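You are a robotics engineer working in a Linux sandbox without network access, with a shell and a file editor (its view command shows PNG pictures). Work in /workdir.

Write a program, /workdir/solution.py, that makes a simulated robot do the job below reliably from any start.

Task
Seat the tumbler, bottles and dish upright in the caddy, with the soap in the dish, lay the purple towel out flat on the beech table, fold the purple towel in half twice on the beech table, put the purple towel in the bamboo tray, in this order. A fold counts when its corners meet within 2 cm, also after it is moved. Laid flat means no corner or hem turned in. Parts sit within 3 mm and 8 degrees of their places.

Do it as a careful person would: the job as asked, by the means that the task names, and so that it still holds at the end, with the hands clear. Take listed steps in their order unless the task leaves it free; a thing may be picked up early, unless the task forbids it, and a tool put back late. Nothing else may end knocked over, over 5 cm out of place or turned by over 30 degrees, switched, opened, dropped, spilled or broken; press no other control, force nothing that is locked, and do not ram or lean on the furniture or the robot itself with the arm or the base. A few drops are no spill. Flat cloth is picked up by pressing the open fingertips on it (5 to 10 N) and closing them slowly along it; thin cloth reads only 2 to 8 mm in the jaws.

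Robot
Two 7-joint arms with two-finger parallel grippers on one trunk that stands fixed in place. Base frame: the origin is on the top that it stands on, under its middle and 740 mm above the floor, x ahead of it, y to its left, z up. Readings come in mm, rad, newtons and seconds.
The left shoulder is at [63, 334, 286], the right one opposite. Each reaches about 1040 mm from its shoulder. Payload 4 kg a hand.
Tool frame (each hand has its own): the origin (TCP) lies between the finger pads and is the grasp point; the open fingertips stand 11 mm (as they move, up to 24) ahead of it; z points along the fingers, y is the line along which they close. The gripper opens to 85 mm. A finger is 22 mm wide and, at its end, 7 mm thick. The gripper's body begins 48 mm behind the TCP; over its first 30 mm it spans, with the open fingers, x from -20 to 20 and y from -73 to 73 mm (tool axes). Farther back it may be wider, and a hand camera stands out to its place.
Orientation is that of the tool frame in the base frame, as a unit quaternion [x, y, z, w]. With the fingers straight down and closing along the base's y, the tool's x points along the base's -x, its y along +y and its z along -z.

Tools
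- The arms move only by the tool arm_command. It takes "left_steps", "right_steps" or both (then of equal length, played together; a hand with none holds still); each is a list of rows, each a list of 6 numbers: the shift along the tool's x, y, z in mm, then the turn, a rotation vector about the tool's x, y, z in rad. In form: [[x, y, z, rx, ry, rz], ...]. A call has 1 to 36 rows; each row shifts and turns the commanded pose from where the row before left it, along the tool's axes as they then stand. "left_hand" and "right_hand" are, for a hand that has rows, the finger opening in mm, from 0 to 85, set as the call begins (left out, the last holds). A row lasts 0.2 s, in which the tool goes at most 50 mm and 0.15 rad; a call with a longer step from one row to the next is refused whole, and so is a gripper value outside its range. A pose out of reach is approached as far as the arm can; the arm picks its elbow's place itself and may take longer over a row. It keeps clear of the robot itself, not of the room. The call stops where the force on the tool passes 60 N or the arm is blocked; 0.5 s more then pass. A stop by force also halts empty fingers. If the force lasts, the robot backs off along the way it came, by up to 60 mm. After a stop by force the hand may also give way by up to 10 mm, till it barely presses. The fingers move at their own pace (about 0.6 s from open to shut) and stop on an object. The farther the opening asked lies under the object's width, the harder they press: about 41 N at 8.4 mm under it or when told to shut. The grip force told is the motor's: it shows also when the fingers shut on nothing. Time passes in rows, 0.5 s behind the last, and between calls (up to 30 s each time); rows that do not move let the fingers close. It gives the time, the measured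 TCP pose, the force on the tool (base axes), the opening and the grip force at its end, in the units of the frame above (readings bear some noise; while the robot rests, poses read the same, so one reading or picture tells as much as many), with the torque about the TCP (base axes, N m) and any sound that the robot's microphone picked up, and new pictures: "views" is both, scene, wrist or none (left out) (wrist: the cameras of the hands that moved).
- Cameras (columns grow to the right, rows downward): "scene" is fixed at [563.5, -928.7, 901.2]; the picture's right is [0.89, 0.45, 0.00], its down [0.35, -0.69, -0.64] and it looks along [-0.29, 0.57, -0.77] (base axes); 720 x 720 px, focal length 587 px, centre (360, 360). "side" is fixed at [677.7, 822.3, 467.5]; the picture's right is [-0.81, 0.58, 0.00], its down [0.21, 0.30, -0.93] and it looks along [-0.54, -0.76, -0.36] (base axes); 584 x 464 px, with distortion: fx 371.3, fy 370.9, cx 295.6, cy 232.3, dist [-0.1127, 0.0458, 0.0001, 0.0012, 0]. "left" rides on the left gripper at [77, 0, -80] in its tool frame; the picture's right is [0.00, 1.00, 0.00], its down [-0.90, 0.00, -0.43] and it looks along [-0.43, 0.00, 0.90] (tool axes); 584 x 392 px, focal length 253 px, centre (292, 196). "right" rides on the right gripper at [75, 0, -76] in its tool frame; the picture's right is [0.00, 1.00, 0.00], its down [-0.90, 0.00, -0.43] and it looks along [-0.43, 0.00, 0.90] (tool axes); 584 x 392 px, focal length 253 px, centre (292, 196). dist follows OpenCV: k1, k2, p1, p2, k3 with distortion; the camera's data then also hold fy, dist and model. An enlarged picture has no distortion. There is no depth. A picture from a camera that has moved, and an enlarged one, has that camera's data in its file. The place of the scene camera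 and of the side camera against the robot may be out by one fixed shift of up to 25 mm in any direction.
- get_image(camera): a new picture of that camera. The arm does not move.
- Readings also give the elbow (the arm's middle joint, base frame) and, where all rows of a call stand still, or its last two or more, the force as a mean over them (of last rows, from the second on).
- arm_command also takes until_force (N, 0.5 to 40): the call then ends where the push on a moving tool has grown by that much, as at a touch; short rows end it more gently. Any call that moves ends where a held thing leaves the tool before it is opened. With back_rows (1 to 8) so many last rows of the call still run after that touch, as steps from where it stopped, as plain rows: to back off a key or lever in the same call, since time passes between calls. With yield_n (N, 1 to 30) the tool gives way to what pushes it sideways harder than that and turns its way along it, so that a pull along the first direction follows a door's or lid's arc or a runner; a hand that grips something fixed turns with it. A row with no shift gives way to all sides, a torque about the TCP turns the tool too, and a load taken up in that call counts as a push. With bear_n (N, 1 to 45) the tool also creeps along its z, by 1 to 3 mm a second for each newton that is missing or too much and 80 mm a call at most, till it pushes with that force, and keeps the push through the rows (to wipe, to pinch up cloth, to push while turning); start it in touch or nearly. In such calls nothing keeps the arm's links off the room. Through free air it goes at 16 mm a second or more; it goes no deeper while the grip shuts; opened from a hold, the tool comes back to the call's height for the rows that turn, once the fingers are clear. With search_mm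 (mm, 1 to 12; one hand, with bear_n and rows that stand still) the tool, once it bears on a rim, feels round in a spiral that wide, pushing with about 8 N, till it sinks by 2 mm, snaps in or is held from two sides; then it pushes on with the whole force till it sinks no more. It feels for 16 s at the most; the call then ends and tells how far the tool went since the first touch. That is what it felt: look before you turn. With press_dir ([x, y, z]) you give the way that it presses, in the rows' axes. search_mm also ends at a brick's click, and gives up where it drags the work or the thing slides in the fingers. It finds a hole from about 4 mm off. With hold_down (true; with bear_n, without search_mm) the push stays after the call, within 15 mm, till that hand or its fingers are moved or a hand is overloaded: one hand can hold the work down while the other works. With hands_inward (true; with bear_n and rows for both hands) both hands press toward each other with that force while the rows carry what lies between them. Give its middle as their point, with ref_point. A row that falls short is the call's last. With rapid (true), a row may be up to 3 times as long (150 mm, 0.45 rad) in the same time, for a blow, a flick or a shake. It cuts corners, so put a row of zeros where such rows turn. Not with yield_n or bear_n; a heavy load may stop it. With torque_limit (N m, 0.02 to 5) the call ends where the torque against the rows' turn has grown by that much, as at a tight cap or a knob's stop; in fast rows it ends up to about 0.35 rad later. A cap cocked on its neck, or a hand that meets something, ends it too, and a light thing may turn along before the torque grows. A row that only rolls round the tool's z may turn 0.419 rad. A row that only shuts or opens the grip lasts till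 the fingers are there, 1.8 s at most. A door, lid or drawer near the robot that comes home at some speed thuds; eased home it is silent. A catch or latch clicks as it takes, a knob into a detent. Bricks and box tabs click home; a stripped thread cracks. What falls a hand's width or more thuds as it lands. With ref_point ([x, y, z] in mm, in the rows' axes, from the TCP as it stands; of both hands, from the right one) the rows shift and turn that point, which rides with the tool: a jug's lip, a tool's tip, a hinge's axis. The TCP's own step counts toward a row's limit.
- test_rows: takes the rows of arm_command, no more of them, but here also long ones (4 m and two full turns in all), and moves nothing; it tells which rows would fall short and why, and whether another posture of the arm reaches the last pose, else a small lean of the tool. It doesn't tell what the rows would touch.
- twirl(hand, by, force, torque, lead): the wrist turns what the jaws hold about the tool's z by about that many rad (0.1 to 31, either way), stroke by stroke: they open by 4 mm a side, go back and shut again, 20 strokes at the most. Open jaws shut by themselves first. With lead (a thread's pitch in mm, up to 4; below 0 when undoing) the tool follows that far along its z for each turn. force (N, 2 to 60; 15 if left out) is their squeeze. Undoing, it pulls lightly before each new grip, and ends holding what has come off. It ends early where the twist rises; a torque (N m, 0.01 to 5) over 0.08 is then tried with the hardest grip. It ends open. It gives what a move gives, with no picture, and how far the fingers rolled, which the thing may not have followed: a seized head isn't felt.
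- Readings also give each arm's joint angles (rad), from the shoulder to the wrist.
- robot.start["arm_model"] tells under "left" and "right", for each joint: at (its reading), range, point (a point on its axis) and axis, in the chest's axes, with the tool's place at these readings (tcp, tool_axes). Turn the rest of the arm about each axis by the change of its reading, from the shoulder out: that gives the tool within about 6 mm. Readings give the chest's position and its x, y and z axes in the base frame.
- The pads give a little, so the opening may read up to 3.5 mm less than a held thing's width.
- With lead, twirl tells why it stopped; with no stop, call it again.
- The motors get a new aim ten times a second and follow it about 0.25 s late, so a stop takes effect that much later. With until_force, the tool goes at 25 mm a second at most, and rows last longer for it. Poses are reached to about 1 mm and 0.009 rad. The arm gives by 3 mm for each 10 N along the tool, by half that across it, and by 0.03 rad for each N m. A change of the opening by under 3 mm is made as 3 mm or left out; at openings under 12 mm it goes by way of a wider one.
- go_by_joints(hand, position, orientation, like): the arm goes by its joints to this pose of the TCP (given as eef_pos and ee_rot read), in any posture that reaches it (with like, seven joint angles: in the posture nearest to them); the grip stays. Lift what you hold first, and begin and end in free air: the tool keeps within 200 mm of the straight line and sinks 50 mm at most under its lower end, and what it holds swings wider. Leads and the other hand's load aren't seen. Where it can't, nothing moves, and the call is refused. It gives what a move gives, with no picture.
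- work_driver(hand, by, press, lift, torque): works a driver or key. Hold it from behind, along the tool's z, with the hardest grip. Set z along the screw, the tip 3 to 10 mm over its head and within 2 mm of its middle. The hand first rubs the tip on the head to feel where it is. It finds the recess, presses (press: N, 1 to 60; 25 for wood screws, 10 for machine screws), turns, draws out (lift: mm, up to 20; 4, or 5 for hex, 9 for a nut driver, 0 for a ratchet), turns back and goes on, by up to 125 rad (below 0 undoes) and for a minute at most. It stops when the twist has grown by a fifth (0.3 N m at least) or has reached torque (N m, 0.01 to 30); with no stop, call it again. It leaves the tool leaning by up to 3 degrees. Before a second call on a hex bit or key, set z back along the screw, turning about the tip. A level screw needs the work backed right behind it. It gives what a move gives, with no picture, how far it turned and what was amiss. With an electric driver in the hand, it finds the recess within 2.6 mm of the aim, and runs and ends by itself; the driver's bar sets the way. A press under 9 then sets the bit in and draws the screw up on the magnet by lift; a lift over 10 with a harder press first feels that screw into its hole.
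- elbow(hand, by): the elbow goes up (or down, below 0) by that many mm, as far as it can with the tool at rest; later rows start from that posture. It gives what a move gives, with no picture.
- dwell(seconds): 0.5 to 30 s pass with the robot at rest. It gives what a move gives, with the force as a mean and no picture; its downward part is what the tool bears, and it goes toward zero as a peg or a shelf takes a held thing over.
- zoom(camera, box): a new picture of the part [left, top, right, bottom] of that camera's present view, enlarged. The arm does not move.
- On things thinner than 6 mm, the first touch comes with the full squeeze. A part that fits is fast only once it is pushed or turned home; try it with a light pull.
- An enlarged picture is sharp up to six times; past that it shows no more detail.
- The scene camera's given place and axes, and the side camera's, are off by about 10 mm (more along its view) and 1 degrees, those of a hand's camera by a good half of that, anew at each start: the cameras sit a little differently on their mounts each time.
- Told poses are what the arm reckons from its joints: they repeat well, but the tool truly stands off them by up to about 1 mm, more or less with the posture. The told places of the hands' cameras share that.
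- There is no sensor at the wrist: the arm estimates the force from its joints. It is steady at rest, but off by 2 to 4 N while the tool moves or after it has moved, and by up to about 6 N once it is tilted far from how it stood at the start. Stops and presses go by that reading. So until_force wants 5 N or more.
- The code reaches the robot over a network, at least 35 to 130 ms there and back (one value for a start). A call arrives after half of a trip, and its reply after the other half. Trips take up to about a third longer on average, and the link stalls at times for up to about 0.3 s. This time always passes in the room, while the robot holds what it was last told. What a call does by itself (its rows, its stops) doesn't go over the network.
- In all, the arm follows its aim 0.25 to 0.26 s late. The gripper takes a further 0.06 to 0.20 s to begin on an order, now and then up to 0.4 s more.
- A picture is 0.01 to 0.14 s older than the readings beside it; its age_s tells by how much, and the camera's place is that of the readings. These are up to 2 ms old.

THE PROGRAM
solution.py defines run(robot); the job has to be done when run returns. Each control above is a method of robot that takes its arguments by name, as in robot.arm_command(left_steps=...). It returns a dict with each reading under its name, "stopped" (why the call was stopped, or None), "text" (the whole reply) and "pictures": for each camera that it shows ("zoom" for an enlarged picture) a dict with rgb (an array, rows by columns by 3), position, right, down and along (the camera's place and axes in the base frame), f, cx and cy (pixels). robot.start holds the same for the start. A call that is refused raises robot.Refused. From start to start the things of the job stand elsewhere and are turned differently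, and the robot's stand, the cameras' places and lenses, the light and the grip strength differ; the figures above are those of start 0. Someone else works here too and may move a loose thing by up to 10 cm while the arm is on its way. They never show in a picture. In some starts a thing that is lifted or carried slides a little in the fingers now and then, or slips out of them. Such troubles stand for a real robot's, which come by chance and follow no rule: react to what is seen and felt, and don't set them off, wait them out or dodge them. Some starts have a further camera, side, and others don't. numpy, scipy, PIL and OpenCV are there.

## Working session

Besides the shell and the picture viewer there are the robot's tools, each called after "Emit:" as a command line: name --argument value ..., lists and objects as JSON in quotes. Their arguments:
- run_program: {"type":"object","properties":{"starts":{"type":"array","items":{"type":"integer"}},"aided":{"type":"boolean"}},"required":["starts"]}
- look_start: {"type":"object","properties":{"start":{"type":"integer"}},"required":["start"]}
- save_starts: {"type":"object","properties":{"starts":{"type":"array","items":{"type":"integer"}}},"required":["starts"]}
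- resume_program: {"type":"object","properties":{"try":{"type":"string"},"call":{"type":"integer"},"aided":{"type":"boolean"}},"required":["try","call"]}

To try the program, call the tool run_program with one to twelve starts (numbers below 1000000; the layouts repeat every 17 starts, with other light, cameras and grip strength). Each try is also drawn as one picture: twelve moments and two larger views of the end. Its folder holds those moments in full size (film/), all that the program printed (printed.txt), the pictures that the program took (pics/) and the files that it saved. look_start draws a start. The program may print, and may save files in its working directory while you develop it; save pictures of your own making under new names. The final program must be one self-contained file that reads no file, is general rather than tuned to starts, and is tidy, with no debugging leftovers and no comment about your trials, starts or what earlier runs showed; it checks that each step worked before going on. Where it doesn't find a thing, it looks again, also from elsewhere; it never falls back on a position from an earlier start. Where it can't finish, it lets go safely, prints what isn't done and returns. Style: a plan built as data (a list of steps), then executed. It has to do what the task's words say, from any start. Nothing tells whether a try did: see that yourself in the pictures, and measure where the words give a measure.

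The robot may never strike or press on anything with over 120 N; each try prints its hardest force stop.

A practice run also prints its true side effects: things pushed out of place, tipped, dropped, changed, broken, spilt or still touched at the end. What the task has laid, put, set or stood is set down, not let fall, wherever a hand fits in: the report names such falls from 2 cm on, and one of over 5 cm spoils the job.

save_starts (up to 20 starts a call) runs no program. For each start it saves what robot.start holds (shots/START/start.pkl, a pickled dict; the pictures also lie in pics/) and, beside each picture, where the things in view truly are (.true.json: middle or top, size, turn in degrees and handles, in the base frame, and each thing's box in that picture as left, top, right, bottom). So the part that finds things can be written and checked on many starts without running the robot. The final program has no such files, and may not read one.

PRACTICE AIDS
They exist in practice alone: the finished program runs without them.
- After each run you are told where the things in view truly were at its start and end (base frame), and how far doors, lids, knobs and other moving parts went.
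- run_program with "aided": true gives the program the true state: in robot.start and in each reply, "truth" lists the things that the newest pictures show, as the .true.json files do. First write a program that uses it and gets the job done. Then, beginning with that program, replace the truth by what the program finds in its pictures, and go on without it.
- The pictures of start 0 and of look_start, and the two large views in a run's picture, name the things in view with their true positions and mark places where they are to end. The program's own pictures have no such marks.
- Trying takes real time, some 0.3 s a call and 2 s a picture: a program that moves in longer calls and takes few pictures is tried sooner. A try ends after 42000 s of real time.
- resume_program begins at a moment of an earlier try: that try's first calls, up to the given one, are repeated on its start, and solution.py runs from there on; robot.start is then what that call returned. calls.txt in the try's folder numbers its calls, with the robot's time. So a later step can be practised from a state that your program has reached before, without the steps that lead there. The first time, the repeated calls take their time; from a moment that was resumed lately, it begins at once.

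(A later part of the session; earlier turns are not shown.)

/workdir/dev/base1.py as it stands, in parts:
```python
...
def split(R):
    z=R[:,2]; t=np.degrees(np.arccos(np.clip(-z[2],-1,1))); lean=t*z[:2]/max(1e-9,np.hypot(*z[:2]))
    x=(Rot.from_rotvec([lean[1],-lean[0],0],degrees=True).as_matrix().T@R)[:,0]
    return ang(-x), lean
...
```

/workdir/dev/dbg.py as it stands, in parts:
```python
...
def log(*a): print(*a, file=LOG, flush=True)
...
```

```bash
cd /workdir; cat dev/p1_core.py
```

```text
"""Fills the bathroom caddy, then spreads the towel, folds it twice and puts it in the tray.

Lengths are in mm and angles in degrees, in the robot's base frame.
"""
from collections import Counter, namedtuple
from contextlib import suppress
from copy import copy
from functools import partial
from itertools import combinations, product

import cv2
import numpy as np
from scipy import ndimage
from scipy.optimize import least_squares
from scipy.spatial.transform import Rotation

LEFT, RIGHT = 'left', 'right'
HANDS = (LEFT, RIGHT)
OTHER = {LEFT: RIGHT, RIGHT: LEFT}
SIDE = {LEFT: 1, RIGHT: -1}
SHOULDER = {LEFT: np.array([60., 330., 286.]), RIGHT: np.array([60., -330., 286.])}
UPPER_ARM, FOREARM, WRIST_TO_TCP = 420.8, 314.3, 309.5
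WIDE_OPEN = 85
TABLE_FRONT = 570.
TOOL_DOWN = np.diag([-1., 1., -1.])
X, Y, UP = np.eye(3)
CUBE = np.array(list(product((-1., 1.), repeat=3)))


class Trouble(Exception):
    """A step did not work as it should."""


class Slip(Trouble):
    """What a hand held has left it."""


# ---------------------------------------------------------------- geometry

def wrap(angle):
    return (angle + 180) % 360 - 180


def direction(angle):
    return np.array([np.cos(np.radians(angle)), np.sin(np.radians(angle))])


def bearing(vector):
    return np.degrees(np.arctan2(vector[1], vector[0]))


def length(vector):
    return np.linalg.norm(vector, axis=-1)


def unit(vector):
    return vector / np.maximum(length(vector), 1e-9)[..., None]


def across(vector):
    """The plane vector turned a quarter turn to the left."""
    return np.stack([-vector[..., 1], vector[..., 0]], axis=-1)


def cross(a, b):
    return a[..., 0] * b[..., 1] - a[..., 1] * b[..., 0]


def turn(vector):
    return Rotation.from_rotvec(vector, degrees=True).as_matrix()


def tool_axes(yaw, lean=(0., 0.)):
    return turn([lean[1], -lean[0], 0]) @ turn([0, 0, yaw]) @ TOOL_DOWN


class Pose(namedtuple('Pose', 'position yaw lean', defaults=[(0., 0.)])):
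    """A tool pose. The hand camera looks the way of `yaw`; the fingers point down,
    tipped toward the plane vector `lean` by that vector's length in degrees."""

    @property
    def axes(self):
        return tool_axes(self.yaw, self.lean)


def offset(pose, shift):
    return pose._replace(position=pose.position + shift)


def pose_of(position, axes):
    lean = np.degrees(np.arccos(np.clip(-axes[2, 2], -1, 1))) * direction(bearing(axes[:, 2]))
    upright = turn([lean[1], -lean[0], 0]).T @ axes
    return Pose(np.array(position, float), bearing(-upright[:, 0]), lean)


def finger_reach(opening):
    """How far the fingertips stand ahead of the TCP."""
    return np.sqrt(3266 - (opening / 2 - 5.5) ** 2) - 32.9


def heading(hand, position):
    return bearing(np.asarray(position[:2]) - SHOULDER[hand][:2])


def wrist_twist(hand, position, yaw):
    """About the last joint's angle; the joint cannot pass half a turn."""
    return wrap(yaw - heading(hand, position) - 180)


def between(hand, first, last, count):
    """Evenly spaced poses from one to another, with the wrist turning the way that it can."""
    ends = [[*p.position, heading(hand, p.position) + 180 + wrist_twist(hand, p.position, p.yaw), *p.lean] for p in (first, last)]
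    return [Pose(q[:3], q[3], q[4:]) for q in np.linspace(*ends, count)]


def easier_yaw(hand, position, yaw):
    """Of the two yaws with the same closing line, the one that twists the wrist less."""
    return min((yaw, yaw + 180), key=lambda y: abs(wrist_twist(hand, position, y)))


def elbow_and_wrist(hand, position, axes):
    """Where these joints are with the elbow up."""
    wrist = position - WRIST_TO_TCP * axes[:, 2] - SHOULDER[hand]
    span = np.clip(length(wrist), 110, 734)
    slope = (np.arctan2(length(wrist[:2]), wrist[2])
             - np.arccos((UPPER_ARM ** 2 + span ** 2 - FOREARM ** 2) / (2 * UPPER_ARM * span)))
    return SHOULDER[hand] + UPPER_ARM * np.r_[np.sin(slope) * unit(wrist[:2]), np.cos(slope)], SHOULDER[hand] + wrist


def last_joint(hand, pose):
    """The last joint's angle, also for a leaning tool."""
    elbow, wrist = elbow_and_wrist(hand, pose.position, pose.axes)
    return bearing((wrist - elbow) @ pose.axes)


def reach_margin(hand, position, axes):
    """Positive where the arm takes this pose with ease and its elbow stays over the table."""
    elbow, wrist = elbow_and_wrist(hand, position, axes)
    span, radius = length(wrist - SHOULDER[hand]), length((wrist - SHOULDER[hand])[:2])
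    bend = np.degrees(np.arccos(np.clip(unit(wrist - elbow) @ axes[:, 2], -1, 1)))
    return min(span - 265, 705 - span, 3 * (110 - bend), elbow[0] + 80, radius - 70)


def balls(start, end, radius):
    """A rod as a row of balls (x, y, z, radius)."""
    count = int(length(np.subtract(end, start)) / radius) + 2
    return np.column_stack([np.linspace(start, end, count), np.full(count, float(radius))])


def gap(these, those):
    return np.min(length(these[:, None, :3] - those[:, :3]) - these[:, None, 3] - those[:, 3])


HAND_BODY = np.vstack([
    balls((0, 0, -310), (0, 0, -115), 46),      # wrist
    balls((0, -50, -70), (0, 50, -70), 22),     # knuckles
    balls((-45, 0, -85), (-45, 0, -115), 20),   # cable box
    balls((45, 0, -110), (80, 0, -88), 19),     # camera
    balls((62, -32, -152), (62, 32, -152), 24)])
HAND_SHAPE = np.vstack([HAND_BODY, balls((0, 0, -50), (0, 0, 10), 16)])
TRUNK_SHAPE = np.vstack([
    balls((0, 0, 0), (0, 0, 900), 18), balls((0, 0, 0), (0, 0, 30), 46), balls((-90, 0, 108), (45, 0, 108), 26),
    *[balls(shoulder * (1, 1, 0), shoulder, 52) for shoulder in SHOULDER.values()]])


def hand_shape(position, axes):
    return np.column_stack([position + HAND_SHAPE[:, :3] @ axes.T, HAND_SHAPE[:, 3]])


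def arm_shape(hand, position, axes):
    elbow, wrist = elbow_and_wrist(hand, position, axes)
    return np.vstack([balls(SHOULDER[hand], elbow, 50), balls(elbow, wrist, 46), hand_shape(position, axes)])


def arms_gap(poses):
    return gap(*(arm_shape(hand, poses[hand].position, poses[hand].axes) for hand in HANDS))


# ---------------------------------------------------------------- the arms

class Arms:
    """Motion and readings."""

    def __init__(self, robot):
        self.robot = robot
        self.state = dict(robot.start)
        self.lenses = {hand: self._lens(hand) for hand in HANDS}
        self.table_colour = {hand: np.zeros(3) for hand in HANDS}
        self.obstacles = TRUNK_SHAPE

    def call(self, name, **arguments):
        try:
            reply = getattr(self.robot, name)(**arguments)
        except self.robot.Refused as refusal:
            raise Trouble(f'{name} was refused: {refusal}') from refusal
        self.state.update(reply)
        return reply

    def position(self, hand):
        return np.array(self.state[f'{hand}_eef_pos'], float)

    def axes(self, hand):
        return Rotation.from_quat(self.state[f'{hand}_ee_rot']).as_matrix()

    def pose(self, hand):
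        return pose_of(self.position(hand), self.axes(hand))

    def poses(self):
        return {hand: self.pose(hand) for hand in HANDS}

    def opening(self, hand):
        return self.state[f'{hand}_opening']

    def force(self, hand):
        return np.array(self.state[f'{hand}_contact_force'], float)

    def reachable(self, hand, point, yaw, along=None, lean=(0., 0.), ahead=0.):
        """The pose with the point so far ahead of the TCP, and the least further lean (along a line) that it needs."""
        lines = [direction(heading(hand, point)), direction(0)] if along is None else [along]
        for tip, line in product(sorted(range(-45, 76, 3), key=abs), lines):
            axes = tool_axes(yaw, lean + tip * line)
            position = np.asarray(point, float) - ahead * axes[:, 2]
            if reach_margin(hand, position, axes) > 0 and gap(hand_shape(position, axes), self.obstacles) > 10:
                return Pose(position, yaw, lean + tip * line)
        raise Trouble(f'the {hand} hand cannot reach {np.round(point)}')

    def shifted(self, hand, shift):
        pose = self.pose(hand)
        return self.reachable(hand, pose.position + shift, pose.yaw, lean=pose.lean)

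    def at_height(self, hand, height):
        pose = self.pose(hand)
        return self.reachable(hand, (*pose.position[:2], height), pose.yaw)

    def in_the_open(self, hand, height):
        """The pose at this height over the hand, brought out from between the arms' bases and off the other hand."""
        x, _, z = self.position(hand)
        return self.shifted(hand, (max(250 - x, 0), 60 * SIDE[hand] * (arms_gap(self.poses()) < 80), height - z))

    def _waypoints(self, hand, poses):
        """The present pose and the given ones as vectors, each yaw wound into the wrist's range."""
        here = self.pose(hand)
        joint = -SIDE[hand] * np.degrees(self.state[f'{hand}_joint angles'][6])
        twists = [joint + wrap(wrist_twist(hand, here.position, here.yaw) - joint)]
        for previous, pose in zip([here] + poses, poses):
            twist = wrist_twist(hand, pose.position, pose.yaw)
            if abs(wrap(pose.yaw - previous.yaw)) < 1:
                twist = twists[-1] + wrap(twist - twists[-1])
            twists.append(twist)
        return np.array([[*pose.position, heading(hand, pose.position) + 180 + twist, *pose.lean]
                         for pose, twist in zip([here] + poses, twists)])

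    def _check_way(self, tracks):
        """Refuses a move that would bring a hand against an obstacle, or the arms against each other."""
        gaps = []
        for moment in zip(*tracks.values()):
            poses = self.poses() | dict(zip(tracks, moment))
            gaps.append([arms_gap(poses)] + [gap(hand_shape(p.position, p.axes), self.obstacles) for p in moment])
        if np.any(np.min(gaps, axis=0) < np.minimum(gaps[0], 0) - 2):
            raise Trouble('the way is not clear')

    def raise_elbow(self, hand):
        """Brings an elbow that has wandered back to where the clearance checks take it to be."""
        elbow, _ = elbow_and_wrist(hand, self.position(hand), self.axes(hand))
        if length(elbow - self.state[f'{hand}_elbow']) > 90:
            self.call('elbow', hand=hand, by=float(elbow[2] - self.state[f'{hand}_elbow'][2] + 10))

    def move(self, paths, step=45., swing=8., openings=None, rest=0, **options):
        """Takes each hand through its poses. Returns whether a touch that was asked for ended the move."""
        paths = {hand: path if isinstance(path, list) else [path] for hand, path in paths.items()}
        points = {hand: self._waypoints(hand, path) for hand, path in paths.items()}
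        legs = np.array([np.diff(p, axis=0) for p in points.values()])
        counts = np.ceil(np.maximum(length(legs[..., :3]) / step, 1.03 * length(legs[..., 3:]) / swing).max(axis=0))
        times = np.concatenate([[0]] + [i + np.arange(1, n + 1) / n for i, n in enumerate(np.maximum(counts, 1))])
        tracks, rows = {}, {}
        for hand, p in points.items():
            line = np.array([np.interp(times, np.arange(len(p)), column) for column in p.T]).T
            track = tracks[hand] = [Pose(q[:3], q[3], q[4:]) for q in line]
            rows[hand] = [[*(a.axes.T @ (b.position - a.position)), *Rotation.from_matrix(a.axes.T @ b.axes).as_rotvec()]
                          for a, b in zip(track, track[1:])] + [[0.] * 6] * rest
        self._check_way(tracks)
        options.update({f'{hand}_hand': float(np.clip(width, 0, WIDE_OPEN)) for hand, width in (openings or {}).items()})
        for first in range(0, len(times) - 1 + rest, 36):
            part = {f'{hand}_steps': np.array(r[first:first + 36]).tolist() for hand, r in rows.items()}
            stopped = self.call('arm_command', **part, **options)['stopped']
            if stopped and 'left the tool' in stopped:
                raise Slip(stopped)
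            if stopped and 'until_force' in options:
                return True
            if stopped:
                raise Trouble(stopped)
        for hand, p in points.items():
            if length(self.position(hand) - p[-1, :3]) > 20:
                raise Trouble(f'the {hand} hand fell short of {np.round(p[-1, :3])}')
            if p[-1, 2] > 200:
                self.raise_elbow(hand)
        return False

    def straighten(self, hand):
        """Brings an arm that hangs free back into its usual posture if its joints have wandered from that."""
        joints, here = np.array(self.state[f'{hand}_joint angles']), self.pose(hand)
        flipped = joints[5] < 0 or abs(joints[4]) > 2.2
        if flipped:
            here = Pose(np.r_[here.position[:2], max(here.position[2], 320.)], heading(hand, here.position) + 180)
            joints[4:] = 0., 1.5, 0.
        if flipped or abs(joints[2]) > 0.85:
            elbow, wrist = elbow_and_wrist(hand, here.position, here.axes)
            upper, fore = unit(elbow - SHOULDER[hand]), unit(wrist - elbow)
            facing = heading(hand, wrist)
            joints[:4] = -SIDE[hand] * np.radians(facing), np.arcsin(upper[:2] @ direction(facing)), 0., np.arccos(upper @ fore)
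            self.call('go_by_joints', hand=hand, position=here.position.tolist(),
                      orientation=Rotation.from_matrix(here.axes).as_quat().tolist(), like=joints.tolist())

    def grip(self, openings, rows=1, **options):
        for hand, width in openings.items():
            options.update({f'{hand}_hand': float(np.clip(width, 0, WIDE_OPEN)), f'{hand}_steps': [[0.] * 6] * rows})
        return self.call('arm_command', **options)

    def view(self, hand, points=None):
        """A picture from a hand's camera, enlarged to the given points if there are any."""
        if points is None:
            picture = self.call('get_image', camera=hand)['pictures'][hand]
        else:
            lens = self.lenses[hand]
            pixels = np.clip(lens.pixel((points - self.position(hand)) @ self.axes(hand)), 0, lens.size)
            half = lens.size / 2 * np.clip(np.max((np.ptp(pixels, axis=0) + 16) / lens.size), 0.2, 1)
            middle = np.clip((pixels.min(axis=0) + pixels.max(axis=0)) / 2, half, lens.size - half)
            box = np.round(np.r_[middle - half, middle + half]).astype(int).tolist()
            picture = self.call('zoom', camera=hand, box=box)['pictures']['zoom']
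        return View(picture, self.axes(hand), self.lenses[hand].fix, self.table_colour[hand])

    def _lens(self, hand):
        """The first view of a hand's camera, put into the tool's frame."""
        picture, axes = dict(self.state['pictures'][hand]), self.axes(hand)
        picture['position'] = picture['position'] - self.position(hand)
        picture.update({key: np.dot(picture[key], axes) for key in ('position', 'right', 'down', 'along')})
        return View(picture, np.eye(3), np.zeros(6))

    def calibrate(self, centres):
        """Turns each hand about its camera, and finds from the views how the camera sits on its mount."""
        views = {hand: [] for hand in centres}
        for hand in centres:
            self.straighten(hand)
        for spin, tip in ((-85, 0), (0, 20), (0, -20), (85, 0)):
            poses = {}
            for hand, centre in centres.items():
                yaw = heading(hand, centre) + 180 + SIDE[hand] * spin
                lean = tip * across(direction(yaw)) - 8 * direction(yaw)
                poses[hand] = Pose(centre - tool_axes(yaw, lean) @ self.lenses[hand].origin, yaw, lean)
            self.move(poses, openings={hand: WIDE_OPEN for hand in centres}, rest=1)
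            for hand in centres:
                views[hand].append(self.view(hand))
        for hand, centre in centres.items():
            self.lenses[hand].refit(align(views[hand], centre[:2]))
            self.table_colour[hand] = table_colour(views[hand], centre[:2])

    def is_calibrated(self):
        return all(0 < length(lens.fix[:3]) < 40 and length(lens.fix[3:]) < 4 for lens in self.lenses.values())

    def lift_clear(self):
        for hand in HANDS:
            with suppress(Trouble):
                self.move({hand: offset(self.pose(hand), max(0, 300 - self.position(hand)[2]) * UP)})


# ---------------------------------------------------------------- pictures

class View:
    """A picture with its camera; `fix` is the camera's shift and turn on its mount."""

    def __init__(self, picture, mount, fix, table=(0., 0., 0.)):
        self.table_colour, self._tinted = table, {}
        self.rgb = np.asarray(picture['rgb'])
        self.focal = float(picture['f'])
        self.centre = np.array([picture['cx'], picture['cy']], float) - 0.5
        self.size = np.array(self.rgb.shape[1::-1])
        self.mount = mount
        self.hidden = np.zeros(self.rgb.shape[:2], np.uint8)
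        self.told_origin = np.array(picture['position'], float)
        told = np.array([picture['right'], picture['down'], picture['along']], float).T
        self.told_axes = Rotation.from_matrix(told).as_matrix()
        self.refit(fix)

    def refit(self, fix):
        self.fix = fix
        self.origin = self.told_origin + self.mount @ fix[:3]
        self.axes = turn(self.mount @ fix[3:]) @ self.told_axes

    def pixel(self, points):
        local = (np.asarray(points) - self.origin) @ self.axes
        return self.centre + self.focal * local[..., :2] / np.maximum(local[..., 2:], 1.)

    def ray(self, pixels):
        flat = (np.asarray(pixels, float) - self.centre) / self.focal
        return unit(flat @ self.axes[:, :2].T + self.axes[:, 2])

    def on_plane(self, pixels, height):
        ray = self.ray(pixels)
        return self.origin + ray * ((height - self.origin[2]) / np.minimum(ray[..., 2], -0.05))[..., None]

    def logs(self, blur=0.8):
        """The logarithms of red, green and blue."""
        return np.moveaxis(np.log(cv2.GaussianBlur(self.rgb.astype(np.float32), (0, 0), blur) + 8), 2, 0)

    def tinted(self, tint):
        """The weighted sum of the colours' logarithms, less that of the table."""
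        if tuple(tint) not in self._tinted:
            self._tinted[tuple(tint)] = np.float32(np.tensordot(tint, self.logs(), 1) - np.dot(tint, self.table_colour))
        return self._tinted[tuple(tint)]

    def without(self, shapes):
        """This view, less what lies behind some convex shapes, each given by its points."""
        view = copy(self)
        view.hidden = self.hidden.copy()
        for points in shapes:
            cv2.fillConvexPoly(view.hidden, cv2.convexHull(np.int32(np.clip(self.pixel(points), -9999, 9999))), 1)
        return view

    def clear(self, pixels, margin=3):
        """Which pixels lie in the picture and are not hidden, as by the camera's own open fingers."""
        column, row = np.moveaxis(np.clip(pixels, 0, self.size - 1).astype(int), -1, 0)
        inside = np.all((pixels >= margin) & (pixels < self.size - margin), axis=-1) & (self.hidden[row, column] == 0)
        in_tool = self.ray(pixels) @ self.mount
        ahead, aside = -in_tool[..., 0] / in_tool[..., 2], np.abs(in_tool[..., 1] / in_tool[..., 2])
        return inside & (ahead < np.where(aside < 0.36, 1.25, 0.66))


def sample(image, pixels):
    pixels = np.asarray(pixels)
    return ndimage.map_coordinates(image, [pixels[..., 1], pixels[..., 0]], order=1, mode='nearest')


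def lifted(points, height):
    """Plane points as points in space at the given height."""
    points = np.asarray(points, float)
    return np.concatenate([points, np.full(points.shape[:-1] + (1,), float(height))], axis=-1)


def table_colour(views, middle):
    """The logarithms of red, green and blue on the table, which is most of what is bright round a spot."""
    spots = lifted(middle + np.stack(np.meshgrid(*[np.arange(-210, 211, 10)] * 2), axis=-1), 0)
    logs = np.hstack([[sample(log, pixels[view.clear(pixels)]) for log in view.logs()]
                      for view, pixels in ((view, view.pixel(spots)) for view in views)])
    return np.median(logs[:, logs[0] > np.median(logs[0])], axis=1)


def align(views, middle):
    """The camera's shift and turn on its mount that make views from one spot agree; the views take it on."""
    xs, ys = np.arange(middle[0] - 260, TABLE_FRONT + 20, 1.5), middle[1] + np.arange(-260, 260, 1.5)
    grid = lifted(np.stack(np.meshgrid(xs, ys), axis=-1), 8)
    greys = [view.logs(0.6).mean(axis=0) for view in views]
    clear = [ndimage.binary_erosion(view.clear(view.pixel(grid)), iterations=12)[::3, ::3] for view in views]
    usual = np.array([5, 5, 5, 0.5, 0.5, 0.5])

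    def mismatch(fix, blur):
        plans = []
        for view, grey in zip(views, greys):
            view.refit(fix * usual)
            plan = cv2.remap(grey, view.pixel(grid).astype(np.float32), None, cv2.INTER_CUBIC, None, cv2.BORDER_REPLICATE)
            plans.append((cv2.GaussianBlur(plan, (0, 0), blur) - cv2.GaussianBlur(plan, (0, 0), 2.5 * blur))[::3, ::3])
        return np.concatenate([40 * (plans[i] - plans[j])[clear[i] & clear[j]]
                               for i, j in combinations(range(len(views)), 2)] + [fix])

    fix = np.zeros(6)
    for blur in (6, 6, 6, 3, 3, 3, 1.5, 1.5, 1.2, 1.2):
        errors = mismatch(fix, blur)
        slopes = np.column_stack([(mismatch(fix + step, blur) - errors) / 0.1 for step in 0.1 * np.eye(6)])
        weights = 1 / np.sqrt(1 + errors ** 2)
        fix -= np.linalg.lstsq(slopes * weights[:, None], errors * weights, rcond=None)[0]
    for view in views:
        view.refit(fix * usual)
    return fix * usual
```

```bash
cd /workdir; cat dev/res.py; echo ------; cat dev/x24.py | head -60; echo -----; grep -n "STEP\|FOLD1\|FOLD2\|^TRAY" runs/023_start24/log.txt | cut -c1-200; cat /tmp/f2.py
```

```text
def resumed(robot, fix, colour, tray_yaw=None):
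    st = dict(robot.start); pics = {}
    st.update(robot.arm_command(left_steps=[[0.] * 6], right_steps=[[0.] * 6]))
    for h in HANDS: r = robot.get_image(camera=h); pics[h] = r['pictures'][h]; st.update(r)
    st['pictures'] = pics
    class R:
        start = st
        def __getattr__(self, n): return getattr(robot, n)
    arms, w, caddy = setup(R())
    for h in HANDS: arms.lenses[h].refit(np.array(fix[h])); arms.table_colour[h] = np.array(colour[h])
    w.low = caddy.place(CUBE * caddy.kind.size / 2)[:, 1].max()
    arms.obstacles = np.vstack([TRUNK_SHAPE] + [balls(*caddy.place([(-110, 0, z), (110, 0, z)]), 42) for z in (14, 64)])
    t = truth(arms, 'towel tray')[0]
    w.tray = Thing(TRAY, np.r_[t['top'][:2], 0.], turn((0, 0, wrap(2 * (t['yaw'] + 90)) / 2)))
    w.high = w.tray.points[:, 1].min() - 3; w.middle = (w.low + w.high) / 2
    w.flat_y = float(np.clip(-60., w.low + 180, w.high - 165)); w.fold_y = float(np.clip(-50., w.low + 230, w.high - 192)); w.spot = (330, w.flat_y)
    return arms, w
------

ARMS = []
KINDS = {'caddy': CADDY, 'tumbler': TUMBLER, 'bottle': BOTTLE, 'dish': DISH, 'soap': SOAP}
def show(a):
    if isinstance(a, Thing):
        T = [t for t in ARMS[0].state.get('truth') or [] if t['name'].split()[-1] == a.kind.name and 'centre' in t] if ARMS else []
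        s = f"{a.kind.name[:4]}{a.middle.round().astype(int).tolist()}t{a.tilt:.1f}".replace(' ', '')
        if T:
            t = min(T, key=lambda t: length(t['centre'] - a.middle)); e = a.middle - t['centre']
            s += f"/{t['tilt']} e({e[0]:.1f},{e[1]:.1f},{e[2]:.1f})"
            if a.kind.size[0] != a.kind.size[1]: s += f"y{wrap(2 * (bearing(a.axes[:, 1]) - t['yaw'])) / 2:.1f}"
        return s
    if isinstance(a, Transfer): return f"{a.part.kind.name} c{a.cost:.0f} to {a.seat.middle.round()} t{a.seat.tilt:.0f} lean {length(a.pick.lean):.0f}/{length(a.place.lean):.0f} yaw {a.pick.yaw:.0f}/{a.place.yaw:.0f} h{a.height}"
    return str(a.round(1)) if isinstance(a, np.ndarray) else f'{a:.2f}' if isinstance(a, float) else str(a)
def NOTE(*a):
    log('   #', *[show(x) for x in a])
    if a[0] == 'TROUBLE':
        if not isinstance(a[1], Trouble): log(traceback.format_exc())
        scene(ARMS[0])
def scene(arms): arms.call('get_image', camera='scene')
def side(arms):
    try: arms.call('get_image', camera='side')
    except Trouble: pass
def LOOK(arms): side(arms)
_carry = TowelWork.carry
def carry(self, paths, **k):
    _carry(self, paths, **k)
    if 'put_in' in callers(): side(self.arms)
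TowelWork.carry = carry
_tt = TowelWork.take_tip
def take_tip(self, hand):
    d = _tt(self, hand); log('TIP', hand, round(d)); return d
TowelWork.take_tip = take_tip
def named(name):
    f = getattr(TowelWork, name)
    def g(self, *a, **k):
        if callers()[-1] == 'spread': print(name, end=' ')
        return f(self, *a, **k)
    setattr(TowelWork, name, g)
for n in ('open_up', 'drape', 'draw_back', 'unfold'): named(n)
def gaps(arms):
    if not own(arms): return [0, 0, 0]
    c = np.array(own(arms)[0], float); d = lambda i, j: int(round(length(c[i, :2] - c[j, :2])))
    return [d(0, 1), d(2, 3), max(d(0, 2), d(0, 3), d(1, 2), d(1, 3))]
def setup(robot):
    arms = Arms(robot); ARMS[:] = [arms]; w = TowelWork(arms); cd = truth(arms, 'caddy')[0]
    return arms, w, Thing(CADDY, np.r_[cd['centre'][:2], 6.], turn((0, 0, cd['yaw'] + 90)))
def resumed(robot, fix, colour, tray_yaw=None):
    st = dict(robot.start); pics = {}
    st.update(robot.arm_command(left_steps=[[0.] * 6], right_steps=[[0.] * 6]))
    for h in HANDS: r = robot.get_image(camera=h); pics[h] = r['pictures'][h]; st.update(r)
    st['pictures'] = pics
    class R:
        start = st
        def __getattr__(self, n): return getattr(robot, n)
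    arms, w, caddy = setup(R())
    for h in HANDS: arms.lenses[h].refit(np.array(fix[h])); arms.table_colour[h] = np.array(colour[h])
    w.low = caddy.place(CUBE * caddy.kind.size / 2)[:, 1].max()
    arms.obstacles = np.vstack([TRUNK_SHAPE] + [balls(*caddy.place([(-110, 0, z), (110, 0, z)]), 42) for z in (14, 64)])
    t = truth(arms, 'towel tray')[0]
-----
19:STEP flat 32 36.0
71:STEP flat 141 36.0
85:STEP flat 177 36.0
96:STEP fold 1 194 36.0
125:FOLD1 True ([[287, -219, 10], [288, -207, 3], [289, 88, 3], [286, 71, 9]], 0.52) [12, 17, 307] {0: np.float64(3.7336309405188897), 3: np.float64(18.8315196582465)}
126:STEP fold 2 236 36.0
151:FOLD2 False ([[292, -194, 9], [294, -187, 3], [293, -175, 26], [293, -194, 17]], 0.27) [7, 19, 19] {0: np.float64(19.86712463572983)}
152:STEP tray 271 36.0
186:TRAY False ([[278, 198, 15], [278, 200, 9], [274, 219, 29], [279, 197, 24]], 0.24) [2, 23, 21] {0: np.float64(24.161428245490967)}
189:STEP flat 324 48.0
239:STEP flat 436 48.0
258:STEP flat 477 48.0
269:STEP flat 494 48.0
282:STEP flat 524 48.0
293:STEP fold 1 541 48.0
322:FOLD1 True ([[285, -204, 4], [288, -210, 13], [290, 82, 9], [287, 93, 3]], 0.52) [7, 11, 303] {0: np.float64(7.905694150420948), 3: np.float64(8.711869619952026)}
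323:STEP fold 2 584 48.0
348:FOLD2 True ([[291, -174, 3], [295, -181, 10], [288, -184, 16], [292, -168, 26]], 0.27) [8, 16, 13] {0: np.float64(16.487583206765013)}
349:STEP tray 619 48.0
376:TRAY True ([[281, 192, 10], [288, 190, 16], [280, 190, 22], [282, 203, 30]], 0.23) [7, 13, 14] {0: np.float64(12.927365051335505)}
# offsets of the four corners through fold 1 and 2 (L1 = bottom right, L2 = top right, L3 = top left, L4 = bottom left)
import sys,re,numpy as np
np.set_printoptions(precision=0,suppress=True,linewidth=200)
get=lambda l: np.array(eval(re.search(r'\(\[\[.*\]\]',l).group(0)[1:]),float)
for run in sys.argv[1:]:
    L=open(run+'/log.txt').read().split('\n'); I=[k for k,l in enumerate(L) if l.startswith('FOLD1')]
    if not I: continue
    i=I[-1]; r=[k for k,l in enumerate(L[:i]) if l.startswith('RECT')][-1]; c=get(L[r]); m=c.mean(0)
    o=np.argsort(np.arctan2(c[:,1]-m[1],c[:,0]-m[0]))
    print('==',run)
    for l in L[r:]:
        if '[[' in l and re.search(r'pinch|_take |fold_over |brush_open |open_rise|^FOLD|^RECT|^TRAY',l) and 'PIC' not in l and 'put_in' not in l:
            c=get(l)[o]; g=re.search(r'L(\[.*?\])w([\d.]+)F\d+ R(\[.*?\])w([\d.]+)',l)
            print(l.split()[0][:18].ljust(18),(g.group(1)+g.group(3)).replace(' ','').ljust(28) if g else ' '*28,'L1',c[0,:2],'2-1',c[1,:2]-c[0,:2],'3-4',c[2,:2]-c[3,:2],'4-1',c[3,:2]-c[0,:2],'z',c[:,2])
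        elif '# far' in l: print(l)
        if l[:5]=='FOLD2': break
```

```bash
cd /workdir; sed -n 126,186p runs/023_start24/log.txt | cut -c1-230; ls runs/023_start24 | grep -c png; head -30 runs/023_start24/calls.txt | cut -c1-150
```

```text
STEP fold 2 236 36.0
103_take_park_both t240 L[400, 230, 330]w0.0F1 R[402, -449, 330]w85.2F2 ([[287,-219,10],[288,-207,3],[289,88,3],[286,71,9]],0.52)  
104_take_pinch t244 L[303, 66, 30]w80.4F1 R[504, 60, 31]w80.4F1 ([[287,-219,10],[288,-207,3],[289,88,3],[286,71,9]],0.52)  
105_take_pinch t245 L[303, 65, 22]w80.4F1 R[504, 59, 22]w80.4F2 ([[287,-219,10],[288,-207,3],[289,88,3],[286,71,9]],0.52)  
106_take_pinch t248 L[306, 64, 30]w8.8F14 R[506, 60, 30]w10.0F11 ([[293,-194,9],[294,-187,3],[295,65,7],[295,65,43]],0.45)  
107_fold_over_take t250 L[298, -30, 117]w6.8F1 R[496, -22, 115]w8.8F0 ([[293,-194,9],[294,-188,3],[287,-29,95],[288,-30,131]],0.31)  
108_fold_across_fold_over PIC left
109_fold_across_fold_over PIC right
   # track [ 7.5 -7.3  0.5] [29 16] 0.90
   # far [ 535.6 -186.5] [ 294.6 -199.3] shifts [ 3.8 -6.4  0. ] [ 3.5 -8.1  0. ]
110_fold_across_fold_over t253 L[304, -126, 56]w6.8F1 R[501, -115, 57]w8.8F1 ([[293,-194,9],[294,-187,3],[293,-125,34],[294,-126,70]],0.26)  
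111_fold_over_brush_open t255 L[304, -126, 56]w60.4F1 R[502, -116, 57]w59.6F2 ([[293,-194,9],[294,-187,3],[291,-116,29],[295,-149,53]],0.27)  
112_fold_over_brush_open t257 L[304, -92, 94]w60.4F2 R[502, -83, 97]w59.6F2 ([[292,-194,9],[294,-187,3],[291,-118,32],[293,-194,17]],0.27)  
113_LOOK_side PIC side
114_fold_over_brush_open t258 L[304, -92, 93]w0.0F2 R[502, -82, 97]w0.0F1 ([[292,-194,9],[294,-187,3],[291,-117,30],[293,-194,18]],0.27)  
115_fold_over_brush_open t263 L[303, -211, 54]w0.0F2 R[501, -200, 58]w0.0F1 ([[292,-194,9],[294,-187,3],[293,-175,26],[293,-194,17]],0.27)  
116_LOOK_side PIC side
117_brush_open_rise t265 L[302, -151, 260]w0.0F2 R[501, -260, 258]w0.0F2 ([[292,-194,9],[294,-187,3],[293,-175,26],[293,-194,17]],0.27)  
118_outline_survey t269 L[399, 231, 331]w0.0F2 R[398, -62, 371]w85.2F3 ([[292,-194,9],[294,-187,3],[293,-175,26],[293,-194,17]],0.27)  
119_outline_survey PIC right
   # oblong [249.7 154.1 248.5 161.5] [7.7] 4.60 [6.1 3.7 2.7 6.2]
120_is_quartered_corners_meet t271 L[400, 230, 330]w0.0F1 R[290, -259, 241]w85.2F2 ([[292,-194,9],[294,-187,3],[293,-175,26],[293,-194,17]],0.27)  
121_is_quartered_corners_meet PIC right
   # spread [ 5.4 20.9] [[4.5, 2.0], [5.5, 1.0]]
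   # corner 0 [ 288.4 -194.8] 19.87
FOLD2 False ([[292, -194, 9], [294, -187, 3], [293, -175, 26], [293, -194, 17]], 0.27) [7, 19, 19] {0: np.float64(19.86712463572983)}
STEP tray 271 36.0
122_put_in_park_both t274 L[400, 230, 330]w0.0F1 R[400, -450, 331]w85.2F2 ([[292,-194,9],[294,-187,3],[293,-175,26],[293,-194,17]],0.27)  
123_put_in_find_tray t278 L[401, 329, 340]w85.2F1 ([[292,-194,9],[294,-187,3],[293,-175,26],[293,-194,17]],0.27)  
124_put_in_find_tray PIC left
125_put_in_find_tray t279 L[400, 219, 340]w85.2F1 ([[292,-194,9],[294,-187,3],[293,-175,26],[293,-194,17]],0.27)  
126_put_in_find_tray PIC left
   # tray [400.6 258.3  -2.2] 178.59 0.95
127_take_park_both t285 L[400, 231, 330]w85.2F1 R[400, -450, 330]w85.2F2 ([[292,-194,9],[294,-187,3],[293,-175,26],[293,-194,17]],0.27)  
128_take_pinch t291 L[495, -90, 41]w80.4F2 R[325, -90, 40]w80.4F2 ([[292,-194,9],[294,-187,3],[293,-175,26],[293,-194,17]],0.27)  
129_take_pinch t292 L[495, -90, 31]w80.4F2 R[325, -91, 30]w80.4F2 ([[292,-194,9],[294,-188,3],[293,-174,27],[293,-194,18]],0.28)  
130_take_pinch t295 L[497, -129, 35]w20.8F21 R[328, -125, 35]w22.4F24 ([[292,-198,10],[294,-192,3],[295,-171,34],[293,-197,20]],0.2)  
131_put_in_take t299 L[479, 196, 116]w19.2F2 R[313, 196, 118]w17.2F4 ([[276,151,39],[275,155,34],[272,159,67],[277,143,47]],0.15)  
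132_take_side PIC side
133_act_put_in t302 L[485, 263, 48]w19.2F5 R[318, 268, 52]w17.2F10 ([[279,202,15],[278,204,9],[275,222,27],[278,201,23]],0.18)  
134_put_in_side PIC side
135_act_put_in t303 L[485, 264, 44]w19.2F10 R[319, 268, 51]w17.2F13 ([[279,202,15],[278,204,9],[276,223,30],[278,201,24]],0.18)  
136_act_put_in t304 L[487, 274, 39]w41.2F12 R[318, 279, 43]w40.8F9 ([[278,199,15],[277,201,9],[275,225,38],[279,198,24]],0.2)  
137_act_put_in t306 L[488, 283, 34]w61.6F13 R[318, 289, 35]w61.2F12 ([[279,197,15],[278,199,9],[277,224,38],[279,196,25]],0.22)  
138_act_put_in t308 L[488, 292, 27]w82.8F13 R[318, 298, 28]w82.0F11 ([[279,200,15],[278,202,9],[277,226,36],[279,200,25]],0.23)  
139_put_in_rise t309 L[487, 304, 123]w80.4F0 R[318, 285, 123]w79.6F1 ([[278,198,15],[278,200,9],[274,219,29],[279,197,24]],0.24) STOP stopped in row 3 (right hand): the held thing left the tool; the commanded pose is now the 
   # TROUBLE stopped in row 3 (right hand): the held thing left the tool; the commanded pose is now the measured one
140_NOTE_scene PIC scene
141_put_down_withdraw t310 L[486, 304, 200]w85.2F2 ([[278,198,15],[278,200,9],[274,219,29],[279,197,24]],0.24)  
142_put_down_withdraw t311 R[318, 285, 200]w85.2F2 ([[278,198,15],[278,200,9],[274,219,29],[279,197,24]],0.24)  
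143_put_down_withdraw t316 R[400, -450, 330]w85.2F0 ([[278,198,15],[278,200,9],[274,219,29],[279,197,24]],0.24)  
144_put_down_withdraw t317 L[486, 304, 200]w85.2F2 ([[278,198,15],[278,200,9],[274,219,29],[279,197,24]],0.24)  
145_put_down_withdraw t318 L[399, 230, 330]w85.2F1 ([[278,198,15],[278,200,9],[274,219,29],[279,197,24]],0.24)  
146_outline_survey t321 L[402, 278, 369]w85.2F2 R[401, -449, 330]w85.2F1 ([[278,198,15],[278,200,9],[274,219,29],[279,197,24]],0.24)  
147_outline_survey PIC left
   # in tray [402.4 256.4] [ 1.  -0.1] [253.3 154.9] 33938.53
148_is_in_tray_corners_meet t324 L[267, 136, 238]w85.2F1 R[399, -450, 331]w85.2F0 ([[278,198,15],[278,200,9],[274,219,29],[279,197,24]],0.24)  
149_is_in_tray_corners_meet PIC left
   # spread [ 4.4 24.4] [[10.5, 5.5], [11.5, 3.5], [12.5, 2.5], [13.5, 2.0]]
   # corner 0 [267.  196.6] 24.16
TRAY False ([[278, 198, 15], [278, 200, 9], [274, 219, 29], [279, 197, 24]], 0.24) [2, 23, 21] {0: np.float64(24.161428245490967)}
75
1 7.2 s arm_command
2 7.2 s get_image
3 7.3 s get_image
4 10.5 s arm_command
5 10.6 s get_image
6 10.7 s get_image
7 12.7 s arm_command
8 12.8 s get_image
9 12.8 s get_image
10 16.3 s arm_command
11 16.4 s get_image
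12 16.5 s get_image
13 28.6 s arm_command
14 30.7 s arm_command
15 30.8 s get_image
16 32.2 s arm_command
17 32.3 s get_image
18 39.1 s arm_command
19 40.8 s elbow
20 40.9 s get_image
21 44.7 s arm_command
22 47.9 s arm_command
23 48.9 s arm_command
24 51.8 s arm_command
25 58.5 s arm_command
26 63.4 s arm_command
27 63.5 s get_image
28 64.9 s arm_command
29 66.1 s arm_command
30 66.2 s get_image
```

```bash
cd /workdir; cat > /tmp/f4.py <<'E'
# fold-1 pinch details per hand
import sys,re,numpy as np
get=lambda l: np.array(eval(re.search(r'\(\[\[.*\]\]',l).group(0)[1:]),float)
def hands(l):
    return {m[0]:(np.array(eval(m[1]),float),float(m[2]),int(m[3])) for m in re.findall(r'([LR])(\[.*?\])w([\d.]+)F(\d+)',l)}
f=lambda v:'('+','.join('%3.0f'%x for x in v)+')'
for run in sys.argv[1:]:
    L=open(run+'/log.txt').read().split('\n')
    for k,l in enumerate(L):
        if l.startswith('RECT True') and '[[' in l:
            c=get(l); m=c.mean(0); o=np.argsort(np.arctan2(c[:,1]-m[1],c[:,0]-m[0]))
            e=[j for j in range(k+1,len(L)) if L[j].startswith(('FOLD1','RECT'))]
            if not e or not L[e[0]].startswith('FOLD1') or '[[' not in L[e[0]]: continue
            S=L[k:e[0]]; P=[x for x in S if 'take_pinch' in x]; T=[x for x in S if 'fold_over_take' in x]; O=[x for x in S if 'brush_open' in x and 'PIC' not in x]; D=[x for x in S if '_fold_over t' in x]
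            if len(P)<3 or not D or len(O)<4: continue
            F=get(L[e[0]])[o]
            for h,i,j in (('R',1,0),('L',2,3)):
                a,b,t,d=hands(P[1])[h],hands(P[2])[h],hands(T[0])[h],hands(D[0])[h]
                print(run[5:].replace('start','').ljust(7),h,'n',len(P),'z',a[0][2],'F',a[2],'corner-tcp',f((get(P[1])[o][i]-a[0])[:2]),'shut',f(get(P[2])[o][i]-b[0]),'w %4.1f %4.1f'%(b[1],t[1]),'F%2d'%b[2],'laid',f(get(D[0])[o][i]-d[0]),'open',f(get(O[1])[o][i]-d[0]),'end',f(F[i]-d[0])[:8],'res',f((F[i]-F[j])[:2]))
E
python3 /tmp/f4.py runs/021_* runs/022_* runs/023_* runs/027_* | sort -k2,2 -s
```

```text
021_0   L n 3 z 21.0 F 6 corner-tcp ( 20, 15) shut (  0, 11, -3) w  4.8  4.8 F10 laid (  1, 10, -3) open (-55,  9,-37) end (-55,  9 res ( -2,-16)
021_3   L n 7 z 21.0 F 4 corner-tcp ( 20, 16) shut ( 20, 15,-13) w 46.8  6.5 F 8 laid (  1, 10, -4) open (-56, 14,-37) end (-56, 14 res ( -4,-15)
021_8   L n 7 z 21.0 F 1 corner-tcp ( 32, 14) shut ( 28, 14,-16) w 62.4  5.8 F10 laid (  1, 10,-22) open (-10, 11,-11) end (-67,  8 res (  8,-19)
021_0   R n 3 z 21.0 F 3 corner-tcp ( 18,-16) shut (  1,-14, -8) w  5.3  4.8 F10 laid (  1,-14, -7) open (-55,-16,-36) end (-55,-16 res (  6, -7)
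021_3   R n 7 z 21.0 F 4 corner-tcp ( 17,-14) shut ( 21,-14,-20) w 49.2  4.5 F 7 laid (  1,-10,-24) open (-40,-11,-28) end (-40,-11 res ( 23, -7)
021_8   R n 7 z 18.0 F 1 corner-tcp ( 31,-17) shut ( 26,-19,-16) w 65.3  6.1 F 9 laid (  0,-18,-23) open ( -3,-18,-24) end (-75,-18 res ( 16, -8)
021_11  L n 3 z 23.0 F 7 corner-tcp ( 30, 17) shut ( 17, 15,-24) w  5.3  4.3 F10 laid ( 17, 13,-32) open ( -6, 10, -4) end (-63,  8 res ( -4,-18)
022_17  L n 3 z 20.0 F 3 corner-tcp ( 21, 14) shut (  2,  8, -7) w  6.5  6.5 F10 laid (  1,  8, -7) open (-35,  3, -6) end (-57,  8 res ( -9,-12)
022_19  L n 6 z 21.0 F 3 corner-tcp ( 18, 15) shut ( -1, -3,  7) w  3.2  6.4 F11 laid (  0,  1,  0) open ( 31,  8,-27) end (-111, - res (-20,-21)
022_20  L n 3 z 21.0 F 3 corner-tcp ( 21, 15) shut (  0, 10, -9) w  5.2  5.2 F13 laid (  1, 10, -9) open (-55, 15,-37) end (-56, 14 res ( -6, -9)
022_22  L n 6 z 20.0 F 5 corner-tcp ( 17, 15) shut (  0, 10, -9) w  4.7  4.7 F10 laid (  1,  9,-10) open ( -1, 12, -5) end (-47, 17 res ( -2, -6)
023_23  L n 3 z 21.0 F 5 corner-tcp ( 21, 16) shut (  4, 15,-22) w 12.1  6.5 F12 laid (  2, 15,-19) open (-67,  4,-41) end (-67,  4 res (-11,-19)
023_24  L n 3 z 21.0 F 5 corner-tcp ( 19, 12) shut (  1,  9, -6) w  7.2  6.8 F10 laid (  2,  9, -6) open (-57,  4,-38) end (-57,  4 res ( -3,-17)
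023_24  L n 3 z 21.0 F 3 corner-tcp ( 20, 18) shut (  0,  5,  3) w  6.0  5.6 F10 laid (  1,  5,  3) open (-54, 16,-38) end (-54, 16 res (  3,-11)
023_25  L n 3 z 21.0 F 4 corner-tcp ( 21, 16) shut (  3,  5, -2) w  6.7  6.7 F 9 laid (  3,  5, -2) open (-50,  3,-15) end (-60, 12 res ( -7,-12)
023_26  L n 3 z 21.0 F 4 corner-tcp ( 21, 18) shut (  2, 13,-13) w  6.4  6.4 F10 laid (  2, 13,-13) open (-65, 16,-40) end (-65, 16 res ( -6, -8)
023_26  L n 3 z 21.0 F 3 corner-tcp ( 21, 15) shut (  2,  6, -8) w  6.4  6.4 F 9 laid (  2,  6, -8) open (-58,  3,-35) end (-58,  2 res ( -2,-22)
023_27  L n 3 z 21.0 F 6 corner-tcp ( 19, 17) shut (  1,  5, -7) w  6.5  6.5 F 9 laid (  2,  5, -7) open (-22, -2, -2) end (-57,  4 res ( -3,-19)
023_28  L n 3 z 22.0 F 3 corner-tcp ( 23, 17) shut (  2, 10,-11) w  8.4  8.4 F10 laid (  2,  9,-11) open (-62,  5,-37) end (-62,  5 res ( -3,-17)
027_18  L n 3 z 21.0 F 4 corner-tcp ( 21, 16) shut (  1, 10, -9) w  6.8  6.4 F 9 laid (  2,  9, -8) open (-64,  6,-40) end (-64,  6 res (-10,-20)
027_41  L n 3 z 21.0 F 4 corner-tcp ( 18, 15) shut (  1, 10,  0) w  4.0  4.0 F10 laid (  0, 10,  0) open (-37,  6,-38) end (-37,  6 res ( 16,-12)
027_42  L n 3 z 21.0 F 5 corner-tcp ( 20, 16) shut (  1, 14,-10) w  6.4  4.8 F10 laid (  1, 14,-11) open (-58, 10,-36) end (-58, 10 res ( -7,-17)
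027_43  L n 3 z 22.0 F 1 corner-tcp ( 22, 17) shut (  1,  6,-25) w  6.4  6.4 F 9 laid (  3,  6,-26) open (-62, 12,-41) end (-62, 11 res ( -6,-15)
021_11  R n 3 z 22.0 F 4 corner-tcp ( 22,-17) shut (  1,-17,-19) w  6.5  6.0 F 9 laid (  1,-17,-18) open ( -2,-15, -7) end (-55,-19 res ( 14,-10)
022_17  R n 3 z 23.0 F 2 corner-tcp ( 22,-19) shut (  4,-18,-23) w 13.0  6.5 F 9 laid (  2,-17,-22) open (  6,-18,-28) end (-69,-13 res ( -5, -6)
022_19  R n 6 z 21.0 F 5 corner-tcp ( 20,-15) shut (  1,-11, -7) w  4.8  4.8 F 9 laid (  1,-11, -7) open ( 12,-16,-14) end (-54,-20 res (  5,-10)
022_20  R n 3 z 21.0 F 3 corner-tcp ( 19,-14) shut (  2,-14,-10) w  7.6  7.2 F11 laid (  3,-14,-10) open (-53,-12,-33) end (-53,-12 res (  5, -5)
022_22  R n 6 z 21.0 F 6 corner-tcp ( 17,-14) shut (  1, -8,  8) w  2.7  5.1 F 8 laid (  1, 11,  7) open ( 34,  3,-26) end (-105, 1 res (-10, 10)
023_23  R n 3 z 21.0 F 4 corner-tcp ( 17,-14) shut (  0, -4,  1) w  3.2  2.7 F10 laid (  0, -4,  0) open (-39,-14,-39) end (-41,-13 res ( 18,-13)
023_24  R n 3 z 21.0 F 4 corner-tcp ( 21,-19) shut (  1,-19,-19) w  6.0  6.0 F 9 laid (  1,-20,-18) open (-60,-17,-36) end (-60,-17 res ( -1,-12)
023_24  R n 3 z 21.0 F 4 corner-tcp ( 17,-19) shut (  1,-12,-23) w  7.2  4.4 F 9 laid (  1,-13,-23) open (-51,-10,-33) end (-51,-10 res (  3, -6)
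023_25  R n 3 z 20.0 F 4 corner-tcp ( 21,-13) shut (  1, -9,-12) w  6.1  6.1 F 8 laid (  2, -9,-11) open (-20, -7, -5) end (-58,-12 res (  1, -9)
023_26  R n 3 z 21.0 F 3 corner-tcp ( 18,-14) shut (  1,-14,  2) w  4.8  4.8 F10 laid (  1,-13,  2) open (-60, -5,-36) end (-60, -5 res ( -4, -6)
023_26  R n 3 z 22.0 F 3 corner-tcp ( 20,-18) shut (  2,-14,-21) w  6.0  6.0 F 9 laid (  2,-14,-21) open (-54,-20,-35) end (-54,-20 res (  7,-13)
023_27  R n 3 z 21.0 F 4 corner-tcp ( 20,-13) shut (  2,-14,-20) w  6.0  6.0 F11 laid (  3,-15,-19) open (  1,-14,-15) end (-58,-12 res ( -3,-10)
023_28  R n 3 z 20.0 F 6 corner-tcp ( 20,-15) shut (  2,-12,-18) w  6.0  6.0 F10 laid (  2,-12,-18) open (-55,-17,-36) end (-55,-17 res (  2,-10)
027_18  R n 3 z 21.0 F 3 corner-tcp ( 20,-19) shut (  2,-18,-19) w  6.0  6.0 F 9 laid (  3,-18,-19) open (-69,-12,-39) end (-69,-12 res ( -8,-15)
027_41  R n 3 z 21.0 F 5 corner-tcp ( 17,-17) shut (  0,-14,-23) w  6.1  5.7 F 9 laid (  2,-15,-23) open (-49,-17,-37) end (-50,-17 res ( 10,-10)
027_42  R n 3 z 21.0 F 4 corner-tcp ( 20,-16) shut (  4,-14,-24) w 11.6  6.8 F 9 laid (  3,-12,-15) open (-62,-10,-38) end (-62,-10 res ( -5,-10)
027_43  R n 3 z 21.0 F 5 corner-tcp ( 19,-16) shut (  2,-17,-20) w  6.7  6.7 F 9 laid (  3,-18,-19) open (-63,-11,-37) end (-63,-11 res ( -4,-11)
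```

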